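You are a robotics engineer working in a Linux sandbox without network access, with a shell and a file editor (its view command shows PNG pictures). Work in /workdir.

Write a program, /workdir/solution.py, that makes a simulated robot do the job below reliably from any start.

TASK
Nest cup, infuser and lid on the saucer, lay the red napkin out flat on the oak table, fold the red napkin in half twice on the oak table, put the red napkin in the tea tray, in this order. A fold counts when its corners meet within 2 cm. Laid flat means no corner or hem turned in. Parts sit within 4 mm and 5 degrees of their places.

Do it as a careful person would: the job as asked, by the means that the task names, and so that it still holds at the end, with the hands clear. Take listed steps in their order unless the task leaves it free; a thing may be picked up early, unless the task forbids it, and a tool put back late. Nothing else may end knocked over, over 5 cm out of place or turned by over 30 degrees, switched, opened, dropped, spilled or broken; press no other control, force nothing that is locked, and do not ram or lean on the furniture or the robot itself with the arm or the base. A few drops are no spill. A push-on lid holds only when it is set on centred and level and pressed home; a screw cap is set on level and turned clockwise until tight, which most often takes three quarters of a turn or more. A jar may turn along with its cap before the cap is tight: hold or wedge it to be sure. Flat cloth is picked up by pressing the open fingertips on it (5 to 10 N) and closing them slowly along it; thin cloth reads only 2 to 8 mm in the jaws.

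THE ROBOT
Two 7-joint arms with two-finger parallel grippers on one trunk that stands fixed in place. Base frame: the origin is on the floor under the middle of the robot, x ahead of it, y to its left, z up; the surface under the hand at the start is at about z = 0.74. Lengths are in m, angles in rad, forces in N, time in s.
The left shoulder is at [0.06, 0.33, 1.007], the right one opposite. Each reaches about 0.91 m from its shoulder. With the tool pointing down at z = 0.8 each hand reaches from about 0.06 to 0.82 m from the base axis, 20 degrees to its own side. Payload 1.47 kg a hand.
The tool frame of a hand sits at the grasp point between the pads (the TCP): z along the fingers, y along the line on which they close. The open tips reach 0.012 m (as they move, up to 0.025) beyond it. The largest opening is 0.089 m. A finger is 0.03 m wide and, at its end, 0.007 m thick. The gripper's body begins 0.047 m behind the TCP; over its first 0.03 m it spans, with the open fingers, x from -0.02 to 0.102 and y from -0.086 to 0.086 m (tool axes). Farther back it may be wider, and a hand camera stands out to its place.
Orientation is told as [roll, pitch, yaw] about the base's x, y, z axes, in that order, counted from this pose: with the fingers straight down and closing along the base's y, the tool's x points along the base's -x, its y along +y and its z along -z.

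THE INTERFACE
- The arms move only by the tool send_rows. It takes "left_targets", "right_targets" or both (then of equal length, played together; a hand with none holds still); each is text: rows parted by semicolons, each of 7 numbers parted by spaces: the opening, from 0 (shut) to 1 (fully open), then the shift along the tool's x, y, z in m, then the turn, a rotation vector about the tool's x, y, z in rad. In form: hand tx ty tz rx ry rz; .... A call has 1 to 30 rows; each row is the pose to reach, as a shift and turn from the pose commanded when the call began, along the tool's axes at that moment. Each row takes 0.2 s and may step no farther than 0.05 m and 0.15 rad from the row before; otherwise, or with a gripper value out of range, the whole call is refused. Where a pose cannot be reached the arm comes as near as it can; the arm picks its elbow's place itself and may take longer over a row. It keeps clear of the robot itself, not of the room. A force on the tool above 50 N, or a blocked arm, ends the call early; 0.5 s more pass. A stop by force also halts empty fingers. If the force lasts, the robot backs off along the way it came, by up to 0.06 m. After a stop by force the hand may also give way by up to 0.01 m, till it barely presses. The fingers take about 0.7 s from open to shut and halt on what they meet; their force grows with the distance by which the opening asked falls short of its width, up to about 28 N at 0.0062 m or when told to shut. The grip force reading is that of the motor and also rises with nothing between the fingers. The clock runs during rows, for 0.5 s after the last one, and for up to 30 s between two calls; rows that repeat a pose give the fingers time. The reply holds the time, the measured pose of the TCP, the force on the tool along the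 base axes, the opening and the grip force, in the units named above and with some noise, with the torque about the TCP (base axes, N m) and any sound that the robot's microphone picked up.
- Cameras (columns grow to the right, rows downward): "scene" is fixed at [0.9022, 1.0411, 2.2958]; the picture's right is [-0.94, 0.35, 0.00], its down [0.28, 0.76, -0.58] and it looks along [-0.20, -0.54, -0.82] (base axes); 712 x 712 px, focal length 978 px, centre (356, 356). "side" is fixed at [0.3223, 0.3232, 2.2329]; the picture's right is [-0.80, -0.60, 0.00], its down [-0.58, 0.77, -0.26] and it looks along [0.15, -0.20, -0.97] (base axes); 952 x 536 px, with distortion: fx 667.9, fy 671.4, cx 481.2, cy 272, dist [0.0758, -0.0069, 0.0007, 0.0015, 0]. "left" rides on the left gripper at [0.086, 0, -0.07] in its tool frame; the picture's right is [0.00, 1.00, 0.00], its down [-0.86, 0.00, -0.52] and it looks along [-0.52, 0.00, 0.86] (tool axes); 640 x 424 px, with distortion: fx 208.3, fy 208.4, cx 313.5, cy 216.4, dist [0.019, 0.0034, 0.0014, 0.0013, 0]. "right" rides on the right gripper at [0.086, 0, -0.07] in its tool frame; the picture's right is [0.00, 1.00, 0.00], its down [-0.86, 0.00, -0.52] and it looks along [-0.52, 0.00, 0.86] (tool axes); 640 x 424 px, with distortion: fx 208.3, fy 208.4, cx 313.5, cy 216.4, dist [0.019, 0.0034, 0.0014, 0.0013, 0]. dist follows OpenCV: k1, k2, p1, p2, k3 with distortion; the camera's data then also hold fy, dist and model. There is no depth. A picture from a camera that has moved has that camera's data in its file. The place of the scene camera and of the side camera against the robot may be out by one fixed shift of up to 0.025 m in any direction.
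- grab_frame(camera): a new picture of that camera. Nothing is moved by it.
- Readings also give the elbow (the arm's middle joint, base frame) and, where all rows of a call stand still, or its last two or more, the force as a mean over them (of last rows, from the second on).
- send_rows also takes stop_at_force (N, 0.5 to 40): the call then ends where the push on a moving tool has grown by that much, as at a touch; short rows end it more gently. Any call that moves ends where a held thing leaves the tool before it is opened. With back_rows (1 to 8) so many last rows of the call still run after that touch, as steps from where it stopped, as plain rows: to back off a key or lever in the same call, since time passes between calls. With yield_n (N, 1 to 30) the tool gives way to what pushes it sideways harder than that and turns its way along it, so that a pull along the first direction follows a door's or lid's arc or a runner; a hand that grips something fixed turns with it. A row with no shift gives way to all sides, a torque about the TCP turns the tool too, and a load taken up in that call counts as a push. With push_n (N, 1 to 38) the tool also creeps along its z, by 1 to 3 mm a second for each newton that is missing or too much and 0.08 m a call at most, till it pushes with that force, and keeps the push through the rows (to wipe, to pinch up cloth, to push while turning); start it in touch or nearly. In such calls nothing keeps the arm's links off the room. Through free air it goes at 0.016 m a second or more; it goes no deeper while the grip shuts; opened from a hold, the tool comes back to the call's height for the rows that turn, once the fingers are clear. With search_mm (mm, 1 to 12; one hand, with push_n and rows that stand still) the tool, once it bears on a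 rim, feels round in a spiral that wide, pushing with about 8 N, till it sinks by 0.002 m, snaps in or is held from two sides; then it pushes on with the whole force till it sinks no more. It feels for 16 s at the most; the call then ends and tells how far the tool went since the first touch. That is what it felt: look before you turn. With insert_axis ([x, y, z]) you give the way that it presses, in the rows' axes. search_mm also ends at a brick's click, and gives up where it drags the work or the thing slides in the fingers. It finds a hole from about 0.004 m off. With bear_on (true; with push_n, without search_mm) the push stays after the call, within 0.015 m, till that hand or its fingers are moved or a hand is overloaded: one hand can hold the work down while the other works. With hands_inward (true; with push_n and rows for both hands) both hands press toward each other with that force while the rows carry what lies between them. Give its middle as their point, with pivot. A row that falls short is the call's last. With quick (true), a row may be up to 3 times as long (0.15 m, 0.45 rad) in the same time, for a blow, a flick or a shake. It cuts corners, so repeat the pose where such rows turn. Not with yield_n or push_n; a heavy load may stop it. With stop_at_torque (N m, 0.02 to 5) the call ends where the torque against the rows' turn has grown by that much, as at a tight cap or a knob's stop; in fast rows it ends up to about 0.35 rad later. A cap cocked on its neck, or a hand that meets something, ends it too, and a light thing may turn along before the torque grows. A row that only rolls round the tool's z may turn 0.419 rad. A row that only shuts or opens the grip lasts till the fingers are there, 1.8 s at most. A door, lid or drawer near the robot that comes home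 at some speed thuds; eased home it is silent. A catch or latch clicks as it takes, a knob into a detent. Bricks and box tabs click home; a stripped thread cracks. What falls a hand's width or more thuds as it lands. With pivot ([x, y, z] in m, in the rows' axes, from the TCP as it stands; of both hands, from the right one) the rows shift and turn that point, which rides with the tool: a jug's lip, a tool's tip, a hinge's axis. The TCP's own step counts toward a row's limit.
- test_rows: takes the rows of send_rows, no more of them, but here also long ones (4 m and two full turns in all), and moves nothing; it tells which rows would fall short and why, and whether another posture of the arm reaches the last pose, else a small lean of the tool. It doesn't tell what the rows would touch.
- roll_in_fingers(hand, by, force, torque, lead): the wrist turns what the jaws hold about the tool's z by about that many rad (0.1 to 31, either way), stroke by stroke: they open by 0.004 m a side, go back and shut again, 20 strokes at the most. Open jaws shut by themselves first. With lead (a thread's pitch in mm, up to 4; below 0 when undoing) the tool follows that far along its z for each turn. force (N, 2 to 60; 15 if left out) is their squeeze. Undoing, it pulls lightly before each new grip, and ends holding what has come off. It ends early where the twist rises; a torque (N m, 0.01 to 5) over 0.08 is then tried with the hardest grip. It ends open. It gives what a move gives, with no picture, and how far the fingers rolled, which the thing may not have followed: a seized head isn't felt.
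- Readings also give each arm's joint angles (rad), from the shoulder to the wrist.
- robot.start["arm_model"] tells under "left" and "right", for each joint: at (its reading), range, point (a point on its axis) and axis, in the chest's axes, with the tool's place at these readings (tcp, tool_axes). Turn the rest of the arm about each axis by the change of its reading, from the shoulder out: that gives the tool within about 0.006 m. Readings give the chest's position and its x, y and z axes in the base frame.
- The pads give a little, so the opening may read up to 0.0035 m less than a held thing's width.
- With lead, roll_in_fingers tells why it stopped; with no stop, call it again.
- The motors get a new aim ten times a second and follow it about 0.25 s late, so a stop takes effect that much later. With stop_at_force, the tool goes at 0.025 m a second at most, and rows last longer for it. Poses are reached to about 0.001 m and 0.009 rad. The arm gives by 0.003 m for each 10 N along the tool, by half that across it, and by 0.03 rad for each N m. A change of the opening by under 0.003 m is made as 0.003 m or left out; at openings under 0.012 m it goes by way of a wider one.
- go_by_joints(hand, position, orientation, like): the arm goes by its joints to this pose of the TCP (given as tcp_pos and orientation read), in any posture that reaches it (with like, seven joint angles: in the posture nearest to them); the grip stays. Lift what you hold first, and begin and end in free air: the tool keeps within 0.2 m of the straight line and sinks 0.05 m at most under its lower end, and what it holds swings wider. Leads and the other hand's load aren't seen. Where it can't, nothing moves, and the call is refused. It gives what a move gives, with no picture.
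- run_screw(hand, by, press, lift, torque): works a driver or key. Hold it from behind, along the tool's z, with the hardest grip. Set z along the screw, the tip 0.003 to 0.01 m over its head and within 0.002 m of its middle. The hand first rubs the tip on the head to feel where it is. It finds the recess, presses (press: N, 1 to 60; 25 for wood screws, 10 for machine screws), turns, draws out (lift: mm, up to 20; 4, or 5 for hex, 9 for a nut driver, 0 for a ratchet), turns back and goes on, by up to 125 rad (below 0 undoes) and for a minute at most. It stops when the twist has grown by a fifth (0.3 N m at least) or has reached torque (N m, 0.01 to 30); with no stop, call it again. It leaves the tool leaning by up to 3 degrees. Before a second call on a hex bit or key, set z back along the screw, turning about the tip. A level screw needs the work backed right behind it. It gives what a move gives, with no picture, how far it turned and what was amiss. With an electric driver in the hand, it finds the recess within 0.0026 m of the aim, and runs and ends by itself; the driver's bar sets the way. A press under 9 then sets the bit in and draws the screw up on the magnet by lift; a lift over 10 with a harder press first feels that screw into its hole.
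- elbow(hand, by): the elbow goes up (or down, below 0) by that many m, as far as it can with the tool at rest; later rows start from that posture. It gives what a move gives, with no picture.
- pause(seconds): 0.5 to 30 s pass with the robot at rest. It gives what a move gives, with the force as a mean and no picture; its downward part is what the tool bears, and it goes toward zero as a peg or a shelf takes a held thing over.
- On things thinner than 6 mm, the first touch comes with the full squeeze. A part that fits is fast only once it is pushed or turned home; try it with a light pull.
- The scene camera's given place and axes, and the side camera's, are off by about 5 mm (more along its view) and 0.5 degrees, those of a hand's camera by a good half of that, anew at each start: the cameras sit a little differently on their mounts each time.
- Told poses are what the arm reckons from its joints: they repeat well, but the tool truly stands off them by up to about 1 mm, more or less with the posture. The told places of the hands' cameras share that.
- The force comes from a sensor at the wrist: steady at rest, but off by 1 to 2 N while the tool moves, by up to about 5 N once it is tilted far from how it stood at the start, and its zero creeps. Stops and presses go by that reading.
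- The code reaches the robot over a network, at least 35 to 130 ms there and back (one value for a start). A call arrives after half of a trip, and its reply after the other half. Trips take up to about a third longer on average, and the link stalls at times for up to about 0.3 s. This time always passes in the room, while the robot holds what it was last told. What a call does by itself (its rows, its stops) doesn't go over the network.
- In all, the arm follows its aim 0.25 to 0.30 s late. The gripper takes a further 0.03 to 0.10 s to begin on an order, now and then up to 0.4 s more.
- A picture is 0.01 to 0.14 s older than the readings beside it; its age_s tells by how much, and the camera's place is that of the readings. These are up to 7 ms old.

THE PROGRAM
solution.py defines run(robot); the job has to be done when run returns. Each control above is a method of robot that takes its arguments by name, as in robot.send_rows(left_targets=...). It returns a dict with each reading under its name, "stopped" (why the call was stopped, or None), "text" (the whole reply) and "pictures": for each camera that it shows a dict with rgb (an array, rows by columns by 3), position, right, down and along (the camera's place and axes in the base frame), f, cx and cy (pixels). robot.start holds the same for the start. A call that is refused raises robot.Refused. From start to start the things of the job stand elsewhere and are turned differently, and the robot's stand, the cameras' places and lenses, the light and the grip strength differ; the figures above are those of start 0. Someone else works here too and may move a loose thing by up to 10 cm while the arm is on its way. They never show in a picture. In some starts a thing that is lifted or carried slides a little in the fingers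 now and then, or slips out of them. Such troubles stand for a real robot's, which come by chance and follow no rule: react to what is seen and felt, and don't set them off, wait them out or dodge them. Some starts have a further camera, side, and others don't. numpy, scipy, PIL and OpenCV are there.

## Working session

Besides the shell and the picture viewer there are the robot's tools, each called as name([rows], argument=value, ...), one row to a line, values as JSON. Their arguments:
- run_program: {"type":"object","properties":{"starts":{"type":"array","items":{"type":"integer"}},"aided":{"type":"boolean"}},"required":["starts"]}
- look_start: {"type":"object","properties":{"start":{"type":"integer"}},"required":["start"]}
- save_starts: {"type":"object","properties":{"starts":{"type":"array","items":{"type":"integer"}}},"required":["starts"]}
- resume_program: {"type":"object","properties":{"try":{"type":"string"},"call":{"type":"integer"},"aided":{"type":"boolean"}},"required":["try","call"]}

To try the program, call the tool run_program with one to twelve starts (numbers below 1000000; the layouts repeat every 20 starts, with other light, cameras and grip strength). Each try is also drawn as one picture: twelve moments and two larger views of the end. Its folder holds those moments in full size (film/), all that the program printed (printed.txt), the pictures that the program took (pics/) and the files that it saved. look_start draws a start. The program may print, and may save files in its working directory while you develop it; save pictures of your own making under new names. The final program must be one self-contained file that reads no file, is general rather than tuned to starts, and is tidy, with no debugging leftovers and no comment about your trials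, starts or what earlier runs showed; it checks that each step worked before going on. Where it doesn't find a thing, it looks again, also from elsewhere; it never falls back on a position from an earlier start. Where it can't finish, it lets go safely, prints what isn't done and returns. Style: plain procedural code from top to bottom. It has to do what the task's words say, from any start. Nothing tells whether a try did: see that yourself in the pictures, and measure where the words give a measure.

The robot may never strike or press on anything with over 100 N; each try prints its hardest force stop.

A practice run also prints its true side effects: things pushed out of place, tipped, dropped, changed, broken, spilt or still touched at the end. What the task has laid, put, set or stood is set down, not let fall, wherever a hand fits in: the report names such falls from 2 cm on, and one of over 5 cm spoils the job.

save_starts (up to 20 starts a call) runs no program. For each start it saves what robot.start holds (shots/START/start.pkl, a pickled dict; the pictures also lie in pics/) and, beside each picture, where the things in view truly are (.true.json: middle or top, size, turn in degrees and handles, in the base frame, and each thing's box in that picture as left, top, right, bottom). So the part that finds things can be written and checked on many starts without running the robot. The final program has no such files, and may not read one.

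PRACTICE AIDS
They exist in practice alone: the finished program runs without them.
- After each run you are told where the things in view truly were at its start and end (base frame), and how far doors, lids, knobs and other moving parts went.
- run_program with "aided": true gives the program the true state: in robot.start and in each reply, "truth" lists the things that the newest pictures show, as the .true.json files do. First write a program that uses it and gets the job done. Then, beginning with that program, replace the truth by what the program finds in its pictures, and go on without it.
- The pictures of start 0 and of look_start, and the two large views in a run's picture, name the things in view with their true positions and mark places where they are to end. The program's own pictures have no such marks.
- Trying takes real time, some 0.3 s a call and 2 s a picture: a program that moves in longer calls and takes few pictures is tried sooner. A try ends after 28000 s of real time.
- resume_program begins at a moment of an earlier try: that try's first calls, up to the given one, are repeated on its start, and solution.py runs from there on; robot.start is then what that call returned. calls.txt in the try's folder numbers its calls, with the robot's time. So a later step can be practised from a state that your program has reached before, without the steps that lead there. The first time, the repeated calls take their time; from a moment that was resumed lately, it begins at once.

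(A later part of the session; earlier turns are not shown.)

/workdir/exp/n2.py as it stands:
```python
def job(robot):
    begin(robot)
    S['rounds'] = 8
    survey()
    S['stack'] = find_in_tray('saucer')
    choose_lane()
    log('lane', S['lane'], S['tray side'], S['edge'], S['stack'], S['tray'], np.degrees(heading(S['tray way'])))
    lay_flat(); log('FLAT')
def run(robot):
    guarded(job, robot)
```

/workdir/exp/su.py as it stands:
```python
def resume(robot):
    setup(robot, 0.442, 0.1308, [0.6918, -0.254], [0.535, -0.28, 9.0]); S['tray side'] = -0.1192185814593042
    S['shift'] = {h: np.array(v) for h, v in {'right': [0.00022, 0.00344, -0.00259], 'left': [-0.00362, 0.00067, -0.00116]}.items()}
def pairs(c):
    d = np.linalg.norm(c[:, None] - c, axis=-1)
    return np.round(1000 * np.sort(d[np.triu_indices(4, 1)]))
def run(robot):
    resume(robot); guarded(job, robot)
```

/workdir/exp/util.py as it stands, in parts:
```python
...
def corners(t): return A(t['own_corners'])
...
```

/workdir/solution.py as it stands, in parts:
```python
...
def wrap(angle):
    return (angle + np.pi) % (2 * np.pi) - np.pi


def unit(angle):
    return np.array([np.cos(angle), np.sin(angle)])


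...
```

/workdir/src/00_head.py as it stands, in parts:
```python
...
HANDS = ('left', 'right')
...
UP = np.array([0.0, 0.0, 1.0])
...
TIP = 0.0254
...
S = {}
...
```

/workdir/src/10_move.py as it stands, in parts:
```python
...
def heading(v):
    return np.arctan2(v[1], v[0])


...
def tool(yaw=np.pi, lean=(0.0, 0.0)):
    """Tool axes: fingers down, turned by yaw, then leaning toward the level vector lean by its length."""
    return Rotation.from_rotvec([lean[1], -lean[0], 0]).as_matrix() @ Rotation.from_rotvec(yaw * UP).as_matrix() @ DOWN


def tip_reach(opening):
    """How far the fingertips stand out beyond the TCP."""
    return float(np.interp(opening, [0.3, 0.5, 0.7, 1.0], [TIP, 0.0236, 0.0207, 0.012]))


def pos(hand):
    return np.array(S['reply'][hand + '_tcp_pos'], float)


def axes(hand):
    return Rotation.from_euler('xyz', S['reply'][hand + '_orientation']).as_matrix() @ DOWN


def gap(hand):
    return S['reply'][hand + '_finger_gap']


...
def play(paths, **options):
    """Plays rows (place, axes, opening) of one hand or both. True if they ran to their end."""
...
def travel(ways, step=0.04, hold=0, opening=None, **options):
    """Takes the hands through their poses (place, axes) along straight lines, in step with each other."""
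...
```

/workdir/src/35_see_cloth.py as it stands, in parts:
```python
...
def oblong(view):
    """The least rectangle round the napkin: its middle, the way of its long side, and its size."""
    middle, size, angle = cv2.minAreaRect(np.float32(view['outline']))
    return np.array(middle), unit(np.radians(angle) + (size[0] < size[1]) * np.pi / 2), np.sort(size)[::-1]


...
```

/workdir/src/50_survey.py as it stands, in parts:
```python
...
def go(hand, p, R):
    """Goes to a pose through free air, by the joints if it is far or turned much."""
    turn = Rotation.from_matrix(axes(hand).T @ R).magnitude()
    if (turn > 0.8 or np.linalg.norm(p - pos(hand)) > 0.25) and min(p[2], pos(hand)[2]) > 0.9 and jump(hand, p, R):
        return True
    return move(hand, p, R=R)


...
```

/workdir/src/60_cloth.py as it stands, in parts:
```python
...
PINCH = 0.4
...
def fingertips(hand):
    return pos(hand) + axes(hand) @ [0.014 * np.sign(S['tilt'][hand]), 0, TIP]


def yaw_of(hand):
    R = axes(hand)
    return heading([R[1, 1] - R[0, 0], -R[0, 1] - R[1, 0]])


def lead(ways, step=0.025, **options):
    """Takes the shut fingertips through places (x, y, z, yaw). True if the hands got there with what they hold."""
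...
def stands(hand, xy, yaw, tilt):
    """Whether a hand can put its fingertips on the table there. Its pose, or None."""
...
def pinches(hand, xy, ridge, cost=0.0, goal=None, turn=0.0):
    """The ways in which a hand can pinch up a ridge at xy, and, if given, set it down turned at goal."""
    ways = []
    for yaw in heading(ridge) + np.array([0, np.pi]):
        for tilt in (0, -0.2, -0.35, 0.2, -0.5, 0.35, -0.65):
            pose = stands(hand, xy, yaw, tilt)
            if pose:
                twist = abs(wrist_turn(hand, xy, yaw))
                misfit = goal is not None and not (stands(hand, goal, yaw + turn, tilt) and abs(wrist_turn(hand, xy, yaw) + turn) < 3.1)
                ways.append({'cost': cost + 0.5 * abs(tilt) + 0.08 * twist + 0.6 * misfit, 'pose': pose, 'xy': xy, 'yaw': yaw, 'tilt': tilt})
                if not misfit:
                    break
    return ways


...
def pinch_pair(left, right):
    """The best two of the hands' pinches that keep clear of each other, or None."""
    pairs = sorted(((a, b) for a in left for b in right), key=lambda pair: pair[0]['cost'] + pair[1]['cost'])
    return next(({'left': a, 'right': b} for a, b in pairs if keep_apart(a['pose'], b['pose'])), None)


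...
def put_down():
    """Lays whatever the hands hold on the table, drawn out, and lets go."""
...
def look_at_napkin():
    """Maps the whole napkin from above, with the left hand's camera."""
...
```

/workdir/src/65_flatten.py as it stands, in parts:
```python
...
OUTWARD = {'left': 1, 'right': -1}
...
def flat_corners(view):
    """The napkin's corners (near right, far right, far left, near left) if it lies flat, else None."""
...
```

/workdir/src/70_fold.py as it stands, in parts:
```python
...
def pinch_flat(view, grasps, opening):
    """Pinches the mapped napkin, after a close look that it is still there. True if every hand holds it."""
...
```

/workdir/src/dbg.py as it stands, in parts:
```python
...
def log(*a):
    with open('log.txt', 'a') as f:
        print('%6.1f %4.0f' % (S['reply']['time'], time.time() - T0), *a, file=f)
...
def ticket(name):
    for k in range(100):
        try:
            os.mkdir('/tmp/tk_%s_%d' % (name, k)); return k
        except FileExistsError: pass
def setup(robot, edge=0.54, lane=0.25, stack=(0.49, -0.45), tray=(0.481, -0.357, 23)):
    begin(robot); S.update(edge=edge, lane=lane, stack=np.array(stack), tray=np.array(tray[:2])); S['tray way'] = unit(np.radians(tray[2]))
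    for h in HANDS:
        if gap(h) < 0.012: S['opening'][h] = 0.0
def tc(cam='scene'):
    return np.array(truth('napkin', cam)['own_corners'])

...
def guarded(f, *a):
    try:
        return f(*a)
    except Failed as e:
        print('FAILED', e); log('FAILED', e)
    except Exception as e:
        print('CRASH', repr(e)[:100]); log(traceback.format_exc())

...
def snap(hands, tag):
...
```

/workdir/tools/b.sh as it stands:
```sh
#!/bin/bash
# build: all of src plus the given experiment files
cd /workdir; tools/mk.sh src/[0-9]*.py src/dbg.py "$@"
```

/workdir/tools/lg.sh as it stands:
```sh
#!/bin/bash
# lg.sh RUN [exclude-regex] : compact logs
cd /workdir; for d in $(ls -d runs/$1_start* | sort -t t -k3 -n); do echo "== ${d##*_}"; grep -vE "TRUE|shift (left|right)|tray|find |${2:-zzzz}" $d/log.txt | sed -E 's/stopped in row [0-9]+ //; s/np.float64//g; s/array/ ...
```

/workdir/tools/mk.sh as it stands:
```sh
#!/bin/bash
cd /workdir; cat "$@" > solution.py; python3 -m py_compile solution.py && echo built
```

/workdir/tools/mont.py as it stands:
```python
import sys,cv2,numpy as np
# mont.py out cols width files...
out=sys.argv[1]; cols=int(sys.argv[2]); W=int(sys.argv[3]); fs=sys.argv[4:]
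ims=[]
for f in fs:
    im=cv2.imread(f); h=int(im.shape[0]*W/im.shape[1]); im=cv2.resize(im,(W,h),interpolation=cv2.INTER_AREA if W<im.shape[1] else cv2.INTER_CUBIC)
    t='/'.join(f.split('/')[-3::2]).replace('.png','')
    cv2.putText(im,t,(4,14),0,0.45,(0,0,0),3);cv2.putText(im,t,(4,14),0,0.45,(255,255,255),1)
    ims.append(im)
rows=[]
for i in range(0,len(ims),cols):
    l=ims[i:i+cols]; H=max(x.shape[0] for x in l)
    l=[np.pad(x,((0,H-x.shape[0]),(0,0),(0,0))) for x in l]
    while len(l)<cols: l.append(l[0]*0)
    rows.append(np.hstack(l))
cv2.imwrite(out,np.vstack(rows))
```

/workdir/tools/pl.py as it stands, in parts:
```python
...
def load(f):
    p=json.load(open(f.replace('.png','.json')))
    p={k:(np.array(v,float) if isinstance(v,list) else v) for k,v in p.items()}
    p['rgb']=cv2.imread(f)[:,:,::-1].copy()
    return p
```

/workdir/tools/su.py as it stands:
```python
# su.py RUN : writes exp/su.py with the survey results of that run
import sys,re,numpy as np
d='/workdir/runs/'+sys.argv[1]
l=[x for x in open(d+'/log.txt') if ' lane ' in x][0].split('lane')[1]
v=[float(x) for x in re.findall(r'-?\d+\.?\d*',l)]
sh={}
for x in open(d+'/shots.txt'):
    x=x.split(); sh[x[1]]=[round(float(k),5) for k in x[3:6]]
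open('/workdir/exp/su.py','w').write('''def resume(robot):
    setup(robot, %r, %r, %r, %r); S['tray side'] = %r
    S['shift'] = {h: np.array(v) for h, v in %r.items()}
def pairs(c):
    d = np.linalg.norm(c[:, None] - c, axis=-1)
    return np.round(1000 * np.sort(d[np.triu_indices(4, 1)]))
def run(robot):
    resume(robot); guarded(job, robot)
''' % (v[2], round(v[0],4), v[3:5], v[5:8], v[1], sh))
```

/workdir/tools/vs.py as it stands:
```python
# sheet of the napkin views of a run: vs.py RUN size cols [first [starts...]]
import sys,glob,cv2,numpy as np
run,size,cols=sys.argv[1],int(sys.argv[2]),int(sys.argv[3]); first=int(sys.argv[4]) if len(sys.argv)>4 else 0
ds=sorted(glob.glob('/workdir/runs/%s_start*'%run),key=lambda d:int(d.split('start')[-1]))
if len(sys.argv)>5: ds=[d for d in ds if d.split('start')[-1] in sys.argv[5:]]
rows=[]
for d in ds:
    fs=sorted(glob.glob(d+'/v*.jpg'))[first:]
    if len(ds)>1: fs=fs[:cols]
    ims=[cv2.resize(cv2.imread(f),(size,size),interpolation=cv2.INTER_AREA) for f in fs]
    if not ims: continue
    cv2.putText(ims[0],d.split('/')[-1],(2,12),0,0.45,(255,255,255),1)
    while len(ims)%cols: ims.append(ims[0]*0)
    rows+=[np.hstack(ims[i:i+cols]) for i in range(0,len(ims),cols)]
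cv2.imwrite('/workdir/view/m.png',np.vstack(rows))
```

resume_program(try="060_start10", call=139, aided=true)

```text
start 10: the program ran to its end; ended at 324 s after 40 calls; force stops 0; side effects: napkin is still touched; picture: runs/068_start10/film.png
truly, at the start (base frame, m): green cup middle [0.55, -0.225, 0.783], turned 9.0 degrees; steel infuser middle [0.567, -0.333, 0.777], turned 9.0 degrees; green lid middle [0.46, -0.295, 0.761], turned 9.0 degrees; red napkin middle [0.658, 0.286, 0.76], its own corners [[0.709, 0.285, 0.741], [0.733, 0.219, 0.741], [0.632, 0.209, 0.741], [0.619, 0.426, 0.741]], 28% lying open; oak table top [0.674, -0.185, 0.74], turned 90.0 degrees; tea tray top [0.539, -0.282, 0.746], turned -171.0 degrees; tea tray middle [0.539, -0.282, 0.751], turned -171.0 degrees; saucer middle [0.695, -0.257, 0.752], turned 9.0 degrees
truly, at the end (base frame, m): green cup middle [0.55, -0.225, 0.783], turned 9.0 degrees; steel infuser middle [0.567, -0.333, 0.777], turned 9.0 degrees; green lid middle [0.46, -0.295, 0.761], turned 9.0 degrees; red napkin middle [0.393, 0.111, 0.749], its own corners [[0.309, 0.179, 0.748], [0.307, 0.176, 0.742], [0.322, -0.006, 0.741], [0.318, 0.005, 0.742]], 30% lying open; oak table top [0.674, -0.185, 0.74], turned 90.0 degrees; tea tray top [0.539, -0.282, 0.746], turned -171.0 degrees; tea tray middle [0.539, -0.282, 0.751], turned -171.0 degrees; saucer middle [0.695, -0.257, 0.752], turned 9.0 degrees
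CRASH Refused('1.05 is not a number from 0 to 1')
```

```bash
cd /workdir; tools/lg.sh 068 zzz 200; python tools/mont.py view/m.png 5 200 runs/068_start10/f0*.png
```

```text
== start10
 291.5 43 0.85 7 1 -0.004 0 gap 0.0084 gather [69. 69. 1. 1.] dx [2. 1. 0. 0.] after [ -4. -23. -4. -24. -1. -4. -1. -4.]
 303.6 85 0.85 7 -1 -0.004 0.085 gap 0.0112 gather [22. 16. 43. 51.] dx [15. 10. 10. 8.] after [ 0. -11. -1. -15. 9. 39. 7. 47.]
 315.7 131 0.85 7 1 -0.02 -0.085 gap 0.0029 gather [14. 12. 12. 13.] dx [-1. -1. 4. 10.] after [ -1. -24. -2. -27. 10. 33. 8. 42.]
 324.2 167 Traceback most recent call last:
 File "solution.py", line 1182, in guarded
 return f*a
 File "solution.py", line 1224, in job
 for a in TRIALS: trial*a
 ~~~~~^^^^
 File "solution.py", line 1216, in trial
 play{hand: [poshand - asym * R[:, 1] * g * WIDEST / 2, axeshand, g for g in np.linspace0.08, opening + 0.05, 12]}, push_n=push
 ~~~~^^^^^^^^^^^^^^^^^^^^^^^^^^^^^^^^^^^^^^^^^^^^^^^^^^^^^^^^^^^^^^^^^^^^^^^^^^^^^^^^^^^^^^^^^^^^^^^^^^^^^^^^^^^^^^^^^^^^^^^^^^^^^^^^^^^^
 File "solution.py", line 78, in play
 reply = S['reply'] = S['robot'].send_rows**targets, **options
 ~~~~~~~~~~~~~~~~~~~~^^^^^^^^^^^^^^^^^^^^^^
 return self._answer
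 ~~~~~~~~~~~~^^
 raise Refusedgot["refused"]
Refused: 1.05 is not a number from 0 to 1
```

View /workdir/view/m.png

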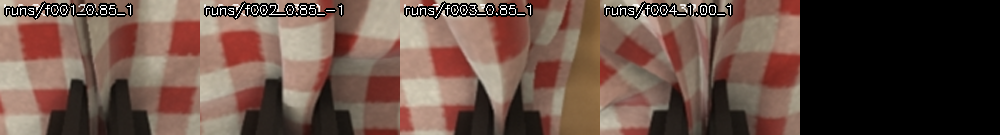

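```bash
cd /workdir; cat > exp/k3.py <<'E'
def trial(opening, push, slow, dx=0.0, dy=0.0, hand='left'):
    c0 = tc(); mid = c0[:, :2].mean(0) + [0.083 + dx, dy]
    p, R = stands(hand, mid, np.pi, 0)
    go(hand, p + 0.04 * UP, R)
    rise = (tip_reach(opening) - TIP + 0.003) * UP
    travel({hand: [(p + rise + 0.02 * UP, R), (p + rise, R)]}, step=0.02, opening=opening)
    play({hand: [(pos(hand), axes(hand), opening)] * 5}, push_n=push)
    first = list(np.repeat(opening - 0.036 * np.arange(1, 6), 3)) if slow else []
    o = first[-1] - 0.06 if slow else opening
    openings = first + list(np.linspace(o, 0.1, round((o - 0.1) / 0.06) + 1)) + [0, 0]
    play({hand: [(pos(hand), axes(hand), g) for g in openings]}, push_n=push)
    c = tc(); g = gap(hand)
    lead({hand: [(*fingertips(hand)[:2], 0.92, yaw_of(hand))]}, hold=2)
    snap([hand], '%.2f_%d' % (opening, slow))
    c1 = tc()
    log(opening, push, slow, dx, dy, 'gap', g, 'gather', np.round(np.abs(c - c0)[:, 1] * 1000), 'hang', pairs(c1), c1.ravel())
    return mid
def job(robot):
    S['snap'] = True
    go('left', np.array([0.4, 0.13, 0.92]), tool())
    trial(*TRIALS[ticket(NAME)])
NAME = 'k3a'
TRIALS = [(0.85, 7, 1, -0.004), (0.85, 7, 0, -0.025), (0.85, 7, 1, -0.022, 0.002), (0.78, 7, 1, -0.012, -0.002)]
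E
tools/b.sh exp/su.py exp/k3.py
```

```text
built
```

resume_program(try="060_start10", call=139, aided=true)

```text
start 10: the program ran to its end; ended at 300 s after 10 calls; force stops 0; side effects: napkin is still touched; picture: runs/069_start10/film.png
truly, at the start (base frame, m): green cup middle [0.55, -0.225, 0.783], turned 9.0 degrees; steel infuser middle [0.567, -0.333, 0.777], turned 9.0 degrees; green lid middle [0.46, -0.295, 0.761], turned 9.0 degrees; red napkin middle [0.658, 0.286, 0.76], its own corners [[0.709, 0.285, 0.741], [0.733, 0.219, 0.741], [0.632, 0.209, 0.741], [0.619, 0.426, 0.741]], 28% lying open; oak table top [0.674, -0.185, 0.74], turned 90.0 degrees; tea tray top [0.539, -0.282, 0.746], turned -171.0 degrees; tea tray middle [0.539, -0.282, 0.751], turned -171.0 degrees; saucer middle [0.695, -0.257, 0.752], turned 9.0 degrees
truly, at the end (base frame, m): green cup middle [0.55, -0.225, 0.783], turned 9.0 degrees; steel infuser middle [0.567, -0.333, 0.777], turned 9.0 degrees; green lid middle [0.46, -0.295, 0.761], turned 9.0 degrees; red napkin middle [0.39, 0.128, 0.857], its own corners [[0.306, 0.106, 0.82], [0.349, 0.114, 0.756], [0.323, 0.111, 0.779], [0.313, 0.105, 0.796]], 9% lying open; oak table top [0.674, -0.185, 0.74], turned 90.0 degrees; tea tray top [0.539, -0.282, 0.746], turned -171.0 degrees; tea tray middle [0.539, -0.282, 0.751], turned -171.0 degrees; saucer middle [0.695, -0.257, 0.752], turned 9.0 degrees
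```

resume_program(try="060_start10", call=139, aided=true)

```text
start 10: the program ran to its end; ended at 293 s after 10 calls; force stops 0; side effects: napkin is still touched; picture: runs/070_start10/film.png
truly, at the start (base frame, m): green cup middle [0.55, -0.225, 0.783], turned 9.0 degrees; steel infuser middle [0.567, -0.333, 0.777], turned 9.0 degrees; green lid middle [0.46, -0.295, 0.761], turned 9.0 degrees; red napkin middle [0.658, 0.286, 0.76], its own corners [[0.709, 0.285, 0.741], [0.733, 0.219, 0.741], [0.632, 0.209, 0.741], [0.619, 0.426, 0.741]], 28% lying open; oak table top [0.674, -0.185, 0.74], turned 90.0 degrees; tea tray top [0.539, -0.282, 0.746], turned -171.0 degrees; tea tray middle [0.539, -0.282, 0.751], turned -171.0 degrees; saucer middle [0.695, -0.257, 0.752], turned 9.0 degrees
truly, at the end (base frame, m): green cup middle [0.55, -0.225, 0.783], turned 9.0 degrees; steel infuser middle [0.567, -0.333, 0.777], turned 9.0 degrees; green lid middle [0.46, -0.295, 0.761], turned 9.0 degrees; red napkin middle [0.388, 0.126, 0.86], its own corners [[0.318, 0.122, 0.786], [0.318, 0.12, 0.781], [0.314, 0.119, 0.782], [0.308, 0.113, 0.79]], 7% lying open; oak table top [0.674, -0.185, 0.74], turned 90.0 degrees; tea tray top [0.539, -0.282, 0.746], turned -171.0 degrees; tea tray middle [0.539, -0.282, 0.751], turned -171.0 degrees; saucer middle [0.695, -0.257, 0.752], turned 9.0 degrees
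```

resume_program(try="060_start10", call=139, aided=true)

```text
start 10: the program ran to its end; ended at 296 s after 10 calls; force stops 0; side effects: napkin is still touched; picture: runs/071_start10/film.png
truly, at the start (base frame, m): green cup middle [0.55, -0.225, 0.783], turned 9.0 degrees; steel infuser middle [0.567, -0.333, 0.777], turned 9.0 degrees; green lid middle [0.46, -0.295, 0.761], turned 9.0 degrees; red napkin middle [0.658, 0.286, 0.76], its own corners [[0.709, 0.285, 0.741], [0.733, 0.219, 0.741], [0.632, 0.209, 0.741], [0.619, 0.426, 0.741]], 28% lying open; oak table top [0.674, -0.185, 0.74], turned 90.0 degrees; tea tray top [0.539, -0.282, 0.746], turned -171.0 degrees; tea tray middle [0.539, -0.282, 0.751], turned -171.0 degrees; saucer middle [0.695, -0.257, 0.752], turned 9.0 degrees
truly, at the end (base frame, m): green cup middle [0.55, -0.225, 0.783], turned 9.0 degrees; steel infuser middle [0.567, -0.333, 0.777], turned 9.0 degrees; green lid middle [0.46, -0.295, 0.761], turned 9.0 degrees; red napkin middle [0.388, 0.133, 0.86], its own corners [[0.322, 0.143, 0.784], [0.359, 0.126, 0.771], [0.3, 0.134, 0.794], [0.302, 0.122, 0.796]], 8% lying open; oak table top [0.674, -0.185, 0.74], turned 90.0 degrees; tea tray top [0.539, -0.282, 0.746], turned -171.0 degrees; tea tray middle [0.539, -0.282, 0.751], turned -171.0 degrees; saucer middle [0.695, -0.257, 0.752], turned 9.0 degrees
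```

resume_program(try="060_start10", call=139, aided=true)

```text
start 10: the program ran to its end; ended at 295 s after 10 calls; force stops 0; side effects: napkin is still touched; picture: runs/072_start10/film.png
truly, at the start (base frame, m): green cup middle [0.55, -0.225, 0.783], turned 9.0 degrees; steel infuser middle [0.567, -0.333, 0.777], turned 9.0 degrees; green lid middle [0.46, -0.295, 0.761], turned 9.0 degrees; red napkin middle [0.658, 0.286, 0.76], its own corners [[0.709, 0.285, 0.741], [0.733, 0.219, 0.741], [0.632, 0.209, 0.741], [0.619, 0.426, 0.741]], 28% lying open; oak table top [0.674, -0.185, 0.74], turned 90.0 degrees; tea tray top [0.539, -0.282, 0.746], turned -171.0 degrees; tea tray middle [0.539, -0.282, 0.751], turned -171.0 degrees; saucer middle [0.695, -0.257, 0.752], turned 9.0 degrees
truly, at the end (base frame, m): green cup middle [0.55, -0.225, 0.783], turned 9.0 degrees; steel infuser middle [0.567, -0.333, 0.777], turned 9.0 degrees; green lid middle [0.46, -0.295, 0.761], turned 9.0 degrees; red napkin middle [0.391, 0.127, 0.86], its own corners [[0.307, 0.141, 0.794], [0.315, 0.141, 0.781], [0.318, 0.126, 0.78], [0.313, 0.121, 0.788]], 7% lying open; oak table top [0.674, -0.185, 0.74], turned 90.0 degrees; tea tray top [0.539, -0.282, 0.746], turned -171.0 degrees; tea tray middle [0.539, -0.282, 0.751], turned -171.0 degrees; saucer middle [0.695, -0.257, 0.752], turned 9.0 degrees
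```

```bash
cd /workdir; for r in 069 070 071 072; do tools/lg.sh $r zzz 200 | tail -1; done; python tools/mont.py view/m.png 4 250 runs/0{69,70,71,72}_start10/f001*.png
```

```text
 299.6 74 0.85 7 1 -0.004 0.0 gap 0.0077 gather [41. 37. 31. 32.] hang [20. 25. 36. 44. 55. 78.] [0.307 0.105 0.82 0.35 0.114 0.756 0.323 0.11 0.779 0.313 0.105 0.796]
 292.6 56 0.85 7 0 -0.025 0.0 gap 0.0029 gather [36. 37. 36. 36.] hang [ 4. 5. 6. 12. 13. 15.] [0.318 0.121 0.786 0.318 0.12 0.781 0.314 0.119 0.782 0.308 0.113 0.79 ]
 295.4 66 0.85 7 1 -0.022 0.002 gap 0.0029 gather [37. 37. 36. 37.] hang [12. 26. 31. 42. 62. 64.] [0.322 0.142 0.784 0.359 0.126 0.771 0.3 0.133 0.794 0.302 0.121 0.796]
 295.0 61 0.78 7 1 -0.012 -0.002 gap 0.0059 gather [32. 32. 28. 29.] hang [11. 15. 15. 21. 23. 24.] [0.307 0.141 0.794 0.315 0.14 0.781 0.318 0.125 0.78 0.313 0.12 0.788]
```

View /workdir/view/m.png

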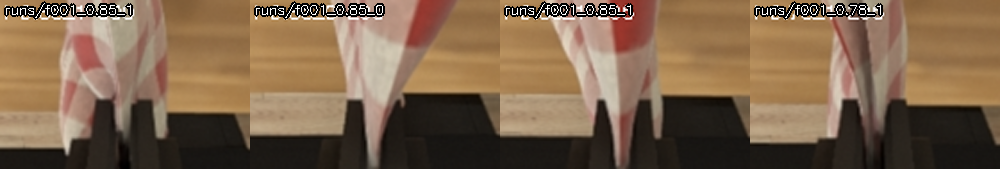

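```bash
cd /workdir; python - <<'E'
p='/workdir/src/60_cloth.py'; s=open(p).read()
s=s.replace("""                if not misfit:
                    break
""","")
open(p,'w').write(s)
E
tools/b.sh exp/n2.py; cat > /tmp/g.py <<'E'
exec(open('/workdir/solution.py').read())
S['stack']=np.array([0.5,-0.6]);S['tray']=np.array([0.5,-0.6]);S['tray way']=np.array([1.,0])
for lane in (0.1,0.2,0.28,0.35):
  for cx in (0.40,0.45):
    out=[]
    for a in (-45,0,20,30,45,60):
        u=unit(np.radians(a)); c=np.array([cx,lane]); best=None
        for sg in (1,-1):
            g=pinch_pair(pinches('left',c+sg*0.067*u,u),pinches('right',c-sg*0.067*u,u))
            if g and (best is None or sum(x['cost'] for x in g.values())<best[0]): best=(sum(x['cost'] for x in g.values()),sg,[(round(wrap(x['yaw']),1),x['tilt']) for x in g.values()])
        out.append('%d:%s'%(a,'-' if best is None else '%s%s'%('L' if best[1]>0 else 'R',' '.join('%.1f/%.2f'%x for x in best[2]))))
    print(lane,cx,' | '.join(out))
E
python /tmp/g.py
```

```text
built
0.1 0.4 -45:R2.4/-0.65 2.4/0.00 | 0:R-3.1/-0.65 -3.1/0.00 | 20:L-2.8/0.00 -2.8/-0.65 | 30:L-2.6/0.00 -2.6/-0.65 | 45:L-2.4/0.00 -2.4/-0.65 | 60:L-2.1/0.00 -2.1/-0.65
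0.1 0.45 -45:R2.4/-0.65 2.4/0.00 | 0:R-3.1/-0.65 -3.1/0.00 | 20:L-2.8/0.00 -2.8/-0.65 | 30:L-2.6/0.00 -2.6/-0.65 | 45:L-2.4/0.00 -2.4/-0.65 | 60:L-2.1/0.00 -2.1/-0.65
0.2 0.4 -45:R2.4/-0.65 2.4/0.00 | 0:R-3.1/-0.65 -3.1/0.00 | 20:L-2.8/0.00 -2.8/-0.65 | 30:L-2.6/0.00 -2.6/-0.65 | 45:L-2.4/0.00 -2.4/-0.65 | 60:L-2.1/0.00 -2.1/-0.65
0.2 0.45 -45:R2.4/-0.65 2.4/0.00 | 0:R-3.1/-0.65 -3.1/0.00 | 20:L-2.8/0.00 -2.8/-0.65 | 30:L-2.6/0.00 -2.6/-0.65 | 45:L-2.4/0.00 -2.4/-0.65 | 60:L-2.1/0.00 -2.1/-0.65
0.28 0.4 -45:R2.4/-0.65 2.4/0.00 | 0:- | 20:- | 30:L-2.6/0.00 -2.6/-0.65 | 45:L-2.4/0.00 -2.4/-0.65 | 60:L-2.1/0.00 -2.1/-0.65
0.28 0.45 -45:- | 0:- | 20:- | 30:L-2.6/0.00 -2.6/-0.65 | 45:L-2.4/0.00 -2.4/-0.65 | 60:L-2.1/0.00 -2.1/-0.65
0.35 0.4 -45:- | 0:- | 20:- | 30:- | 45:L-2.4/0.00 -2.4/-0.65 | 60:L-2.1/0.00 -2.1/-0.65
0.35 0.45 -45:- | 0:- | 20:- | 30:- | 45:L-2.4/0.00 -2.4/-0.65 | 60:L-2.1/0.00 -2.1/-0.65
```

```bash
cd /workdir; python - <<'E'
import pickle
d=pickle.load(open('shots/0/start.pkl','rb'))['arm_model']['right']
print([j['range'] for j in d['joints']] if 'joints' in d else d.keys())
E
awk '$2>151 && $2<156' runs/057_start16/calls.txt; grep lane runs/057_start16/log.txt; cat src/55_tea.py | head -60
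```

```text
dict_keys(['at', 'range', 'point', 'axis', 'slides', 'tcp', 'tool_axes'])
93 153.3 s go_by_joints
94 153.4 s grab_frame
95 153.6 s grab_frame
96 155.7 s go_by_joints
  22.2   25 lane 0.3472252669155972 0.1524505338311944 0.542
# ---------------------------------------------------------------- nesting the tea things

HEIGHT = {'saucer': 0.012, 'cup': 0.075, 'infuser': 0.063, 'lid': 0.031}
NESTED_FOOT = {'saucer': TRAY_FLOOR, 'cup': 0.7497, 'infuser': 0.7726, 'lid': 0.8287}
# For each thing: the width that is gripped, the opening to come with, and the fingertips' height over its foot.
GRASP = {'cup': (0.057, 0.9, 0.050), 'infuser': (0.057, 0.9, 0.054), 'lid': (0.017, 0.5, 0.021)}


def find_in_tray(name):
    """Looks over the tray, from one place after another, till the thing shows standing. Its middle, or None."""
    for view in TRAY_VIEWS:
        go('right', np.array(view), tool())
        pic = look('right')
        S['places'] = {other: find_round(pic, other, S['tray'], 0.36, TRAY_FLOOR, 0.002) for other in HEIGHT}
        log('find', name, S['places'][name])  # dbg
        if S['places'][name][1] > 0.45:
            return S['places'][name][0]


def find_near(pic, name, xy, foot, reach):
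    """A thing's middle from close by, or None."""
    xy, score = find_round(pic, name, xy, reach, foot, 0.0015)
    if score > 0.3:
        xy, score = find_round(pic, name, xy, 0.005, foot, 0.0006)
    log('   near', name, xy, '%.2f' % score)  # dbg
    return xy if score > 0.3 else None


def free_yaw(name, xy):
    """The hand's turn that leaves the open fingers the most room."""
    others = [p for other, (p, score) in S['places'].items()
              if other not in (name, 'saucer') and score > 0.45 and np.linalg.norm(p - xy) > 0.04]

    def merit(yaw):
        fingers = [xy + side * 0.045 * unit(yaw + np.pi / 2) for side in (-1, 1)]
        room = min([np.linalg.norm(f - p) for f in fingers for p in others] + [0.08])
        return room - 0.005 * abs(yaw - np.pi)

    return max(np.pi + np.linspace(-1.4, 1.4, 15), key=merit)


def pick(name, xy, foot):
    """Grips a tea thing from above and lifts it a little. True if it is in the hand."""
    width, opening, tips = GRASP[name]
    yaw = free_yaw(name, xy)
    R, z = tool(yaw), foot + tips + tip_reach(width / WIDEST)
    hover = max(foot + HEIGHT[name], TRAY_FLOOR + HEIGHT['cup']) + 0.05
    go('right', at(xy, max(hover, 0.93)), R)
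    move('right', at(xy + 0.02 * unit(yaw), hover), opening=opening)
    for _ in range(4):
        seen = find_near(look('right'), name, xy, foot, 0.13)
        if seen is None:
            return False
        moved, xy = np.linalg.norm(seen - xy), seen
        if moved < 0.012:
            break
        move('right', at(xy + 0.02 * unit(yaw), hover))
    move('right', at(xy, hover), at(xy, foot + HEIGHT[name] + 0.04))
    clear = move('right', at(xy, z), step=0.005, stop_at_force=4)
    seen = find_near(look('right'), name, xy, foot, 0.03) if clear else None
```

```bash
cd /workdir; cat > exp/su.py <<'E'
def resume(robot):
    setup(robot, 0.542, 0.347, [0.529, 0.049], [0.487, -0.103, 75.0]); S['tray side'] = 0.1525
    S['shift'] = {h: np.array(v) for h, v in SH.items()}
def pairs(c):
    d = np.linalg.norm(c[:, None] - c, axis=-1)
    return np.round(1000 * np.sort(d[np.triu_indices(4, 1)]))
def run(robot):
    resume(robot); guarded(job, robot)
E
python - <<'E' >> exp/su.py
sh={}
for x in open('/workdir/runs/057_start16/shots.txt'):
    x=x.split(); sh[x[1]]=[round(float(k),5) for k in x[3:6]]
print('SH =',sh)
E
cp exp/su.py exp/su16.py
cat > exp/k5.py <<'E'
def fold1(view, corners, variant):
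    ends = {'left': corners[[2, 3]].mean(0), 'right': corners[[0, 1]].mean(0)}
    across = unit(heading(ends['left'] - ends['right']))
    grasps = pinch_pair(*([w for w in pinches(hand, ends[hand] - OUTWARD[hand] * 0.015 * across, across) if np.sin(w['yaw']) < 0] for hand in HANDS))
    log([(g['yaw'], g['tilt']) for g in grasps.values()])
    assert pinch_flat(view, grasps, PINCH)
    yr = S['tray side'] + 0.04
    def places(*steps):
        return {hand: [(*(np.array([x, yr + dy]) + (hand == 'left') * 0.302 * unit(np.radians(90 - a))), z, -np.pi / 2 - np.radians(a)) for x, dy, a, z in steps] for hand in HANDS}
    for hand in HANDS: S['held'][hand]['flap'] = np.sign(tool(-np.pi / 2)[0, 1])
    lead({hand: [(*fingertips(hand)[:2], 0.92, grasp['yaw'])] for hand, grasp in grasps.items()})
    if variant == 2:
        lead(places((0.19, 0, 0, 0.93)), hold=2)
        lead(places((0.19, 0, 0, 0.85), (0.27, 0, 5, 0.83), (0.33, 0.02, 25, 0.81), (0.35, 0.035, 50, 0.79), (0.352, 0.035, 75, 0.776)))
        log(pairs(tc()))
        lead(places((0.352, 0.03, 75, 0.746), (0.36, 0.0, 75, 0.745)), step=0.008)
    put_down()
def job(robot):
    S['napkin'] = np.array([0.47, 0.34])
    view = look_at_napkin()
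    fold1(view, flat_corners(view), 2)
    S['napkin'] = np.array([0.47, 0.3])
    view = look_at_napkin(); c = tc(); log(oblong(view), pairs(c), c.ravel())
E
tools/b.sh exp/su.py exp/k5.py
```

```text
built
```

resume_program(try="057_start16", call=95, aided=true)

```text
start 16: the program ran to its end; ended at 208 s after 28 calls; force stops 0; side effects: none; picture: runs/073_start16/film.png
truly, at the start (base frame, m): green cup middle [0.439, -0.069, 0.783], turned 75.0 degrees; steel infuser middle [0.545, -0.098, 0.777], turned 75.0 degrees; green lid middle [0.466, -0.18, 0.761], turned 75.0 degrees; red napkin middle [0.625, 0.385, 0.756], its own corners [[0.659, 0.438, 0.74], [0.722, 0.393, 0.747], [0.698, 0.253, 0.741], [0.494, 0.433, 0.741]], 34% lying open; oak table top [0.624, -0.085, 0.74], turned 90.0 degrees; tea tray top [0.487, -0.103, 0.746], turned -105.0 degrees; tea tray middle [0.487, -0.103, 0.751], turned -105.0 degrees; saucer middle [0.529, 0.049, 0.752], turned 75.0 degrees
truly, at the end (base frame, m): green cup middle [0.439, -0.069, 0.783], turned 75.0 degrees; steel infuser middle [0.545, -0.098, 0.777], turned 75.0 degrees; green lid middle [0.466, -0.18, 0.761], turned 75.0 degrees; red napkin middle [0.482, 0.282, 0.741], its own corners [[0.613, 0.415, 0.741], [0.297, 0.298, 0.741], [0.298, 0.291, 0.75], [0.609, 0.415, 0.741]], 51% lying open; oak table top [0.624, -0.085, 0.74], turned 90.0 degrees; tea tray top [0.487, -0.103, 0.746], turned -105.0 degrees; tea tray middle [0.487, -0.103, 0.751], turned -105.0 degrees; saucer middle [0.529, 0.049, 0.752], turned 75.0 degrees
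```

```bash
cd /workdir; tools/lg.sh 073 zzz 200; python tools/vs.py 073 400 2
```

```text
== start16
 156.2 348 flat? [0.3293 0.3343 0.335 0.3298] area 0.1114 out -0.0037 0.0042 [0.92, 0.97, 0.98, 0.97]
 156.2 348 [4.7149608604590725, 0, 4.7149608604590725, 0]
 160.1 353 shift [-1. -2.] likeness 0.98 overlap 0.99
 165.0 360 shift [-0. -4.] likeness 0.99 overlap 0.98
 179.5 408 pinched [0.0021, 0.0021]
 192.0 471 [ 4. 10. 333. 333. 337. 337.]
 207.3 519 [0.4816, 0.2811], [0.9386, 0.345 ], [0.3409, 0.1684] [ 4. 11. 333. 335. 337. 339.] [0.613 0.415 0.741 0.297 0.298 0.741 0.298 0.291 0.75 0.609 0.415 0.741]
```

View /workdir/view/m.png

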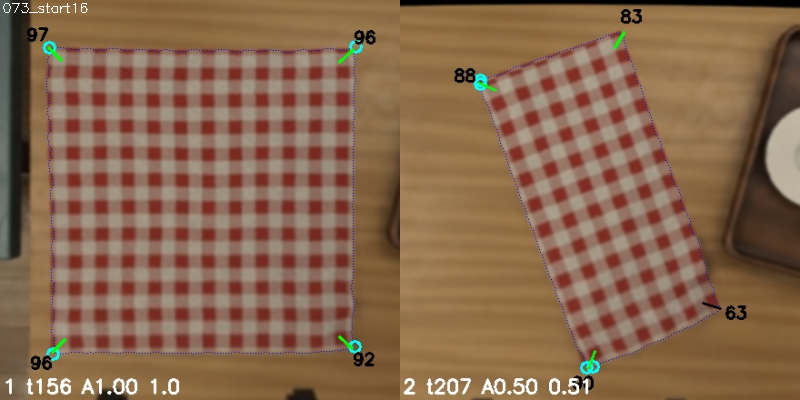

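```bash
cd /workdir; wc -l src/*.py exp/*.py; cat src/00_head.py src/10_move.py
```

```text
    25 src/00_head.py
   111 src/10_move.py
    24 src/20_cam.py
    33 src/25_survey.py
    82 src/30_see_tea.py
   146 src/35_see_cloth.py
    60 src/50_survey.py
   154 src/55_tea.py
   242 src/60_cloth.py
   161 src/65_flatten.py
    83 src/70_fold.py
     9 src/90_run.py
    64 src/dbg.py
    19 exp/c1.py
    10 exp/c2.py
    34 exp/c3.py
    35 exp/c4.py
    30 exp/c5.py
    13 exp/c6.py
    11 exp/c7.py
     6 exp/c8.py
    14 exp/d1.py
    20 exp/e1.py
    37 exp/e2.py
    17 exp/e3.py
    11 exp/e4.py
    14 exp/e5.py
    15 exp/e6.py
    22 exp/e7.py
    23 exp/e8.py
    26 exp/f1.py
    15 exp/f2.py
    20 exp/f3.py
    23 exp/f4.py
    22 exp/f5.py
    22 exp/f6.py
    27 exp/f7.py
    21 exp/f8.py
    17 exp/f9.py
    14 exp/film.py
    12 exp/g1.py
    24 exp/g2.py
    22 exp/g3.py
    19 exp/g4.py
    19 exp/h1.py
    22 exp/h2.py
    18 exp/h3.py
    22 exp/h4.py
    12 exp/h5.py
    19 exp/hem.py
     5 exp/k1.py
     9 exp/k2.py
    23 exp/k3.py
     7 exp/k4.py
    23 exp/k5.py
    16 exp/n1.py
    10 exp/n2.py
    15 exp/p1.py
    27 exp/p2.py
    19 exp/peek.py
     9 exp/su.py
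     9 exp/su16.py
     7 exp/t1.py
   144 exp/util.py
  2244 total
"""Nests a tea set on its saucer, then spreads a napkin, folds it twice and lays it in the tray."""
import numpy as np
import cv2
from scipy.optimize import least_squares
from scipy.spatial.transform import Rotation

HANDS = ('left', 'right')
SHOULDER = {'left': np.array([0.06, 0.33]), 'right': np.array([0.06, -0.33])}
DOWN = np.diag([-1.0, 1.0, -1.0])
UP = np.array([0.0, 0.0, 1.0])
WIDEST = 0.089
TIP = 0.0254
TABLE = 0.74
TRAY_FLOOR = TABLE + 0.006
TRAY_SIZE = np.array([0.46, 0.26])
SIDE = 0.333

# The robot, its last reply, the openings last asked for, and what has been measured so far.
S = {}


class Failed(Exception):
    """A step cannot be finished."""


# ---------------------------------------------------------------- moving

def wrap(angle):
    return (angle + np.pi) % (2 * np.pi) - np.pi


def unit(angle):
    return np.array([np.cos(angle), np.sin(angle)])


def heading(v):
    return np.arctan2(v[1], v[0])


def at(xy, z):
    return np.array([xy[0], xy[1], z])


def tool(yaw=np.pi, lean=(0.0, 0.0)):
    """Tool axes: fingers down, turned by yaw, then leaning toward the level vector lean by its length."""
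    return Rotation.from_rotvec([lean[1], -lean[0], 0]).as_matrix() @ Rotation.from_rotvec(yaw * UP).as_matrix() @ DOWN


def tip_reach(opening):
    """How far the fingertips stand out beyond the TCP."""
    return float(np.interp(opening, [0.3, 0.5, 0.7, 1.0], [TIP, 0.0236, 0.0207, 0.012]))


def pos(hand):
    return np.array(S['reply'][hand + '_tcp_pos'], float)


def axes(hand):
    return Rotation.from_euler('xyz', S['reply'][hand + '_orientation']).as_matrix() @ DOWN


def gap(hand):
    return S['reply'][hand + '_finger_gap']


def rows_text(hand, rows):
    p0, R0 = pos(hand), axes(hand)
    lines = ([g, *(R0.T @ (p - p0)), *Rotation.from_matrix(R0.T @ R).as_rotvec()] for p, R, g in rows)
    return '; '.join(' '.join('%.5f' % v for v in line) for line in lines)


def play(paths, **options):
    """Plays rows (place, axes, opening) of one hand or both. True if they ran to their end."""
    n = max(len(rows) for rows in paths.values())
    paths = {hand: rows + rows[-1:] * (n - len(rows)) for hand, rows in paths.items()}
    for i in range(0, n, 30):
        targets = {hand + '_targets': rows_text(hand, rows[i:i + 30]) for hand, rows in paths.items()}
        reply = S['reply'] = S['robot'].send_rows(**targets, **options)
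        for hand, rows in paths.items():
            S['opening'][hand] = rows[i:i + 30][-1][2]
        if reply['stopped'] or any('out of reach' in key for key in reply):
            log('   stop:', (reply['stopped'] or 'out of reach')[:70], {h: pos(h) for h in paths})  # dbg
            return False
    return True


def travel(ways, step=0.04, hold=0, opening=None, **options):
    """Takes the hands through their poses (place, axes) along straight lines, in step with each other."""
    rows = {hand: [(pos(hand), axes(hand), S['opening'][hand] if opening is None else opening)] for hand in ways}
    for poses in zip(*ways.values()):
        legs = {}
        for hand, (p1, R1) in zip(ways, poses):
            p0, R0, g = rows[hand][-1]
            legs[hand] = (p0, R0, g, p1 - p0, Rotation.from_matrix(R0.T @ R1).as_rotvec())
        n = int(max(max(np.linalg.norm(d) / step, np.linalg.norm(w) / 0.13) for *_, d, w in legs.values())) + 1
        for hand, (p0, R0, g, d, w) in legs.items():
            rows[hand] += [(p0 + d * k / n, R0 @ Rotation.from_rotvec(w * k / n).as_matrix(), g) for k in range(1, n + 1)]
    return play({hand: r[1:] + r[-1:] * hold for hand, r in rows.items()}, **options)


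def move(hand, *places, R=None, **options):
    return travel({hand: [(p, axes(hand) if R is None else R) for p in places]}, **options)


def grip(hands, *openings):
    return play({hand: [(pos(hand), axes(hand), g) for g in openings] for hand in hands})


def touch_down(hand, depth, force=3):
    """Lowers the hand by depth at the most. True if it met something."""
    move(hand, pos(hand) - depth * UP, step=0.004, stop_at_force=force)
    return bool(S['reply']['stopped'])


def jump(hand, p, R):
    """Goes to a pose through free air, ending with the elbow up. True if the arm got there."""
    side = 1 if hand == 'right' else -1
    swing = side * heading((p - 0.25 * R[:, 2])[:2] - SHOULDER[hand])
    yaw = heading([R[1, 1] - R[0, 0], -R[0, 1] - R[1, 0]])
    like = [swing, 0.3, 0, 1.7, 0, 1.2, wrap(swing + np.pi - side * yaw)]
    try:
        S['reply'] = S['robot'].go_by_joints(hand=hand, position=[float(v) for v in p], like=[float(v) for v in like],
                                             orientation=Rotation.from_matrix(R @ DOWN).as_euler('xyz').tolist())
    except S['robot'].Refused as e:
        log('   jump refused', hand, p, yaw, str(e)[:80])  # dbg
        return False
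    return np.linalg.norm(pos(hand) - p) < 0.01


def look(hand):
    """A picture of the hand's camera, with its place corrected."""
    pic = dict(S['robot'].grab_frame(camera=hand)['pictures'][hand])
    pic['position'] = pic['position'] + axes(hand) @ S['shift'][hand]
    save(hand, pic)  # dbg
    return pic
```

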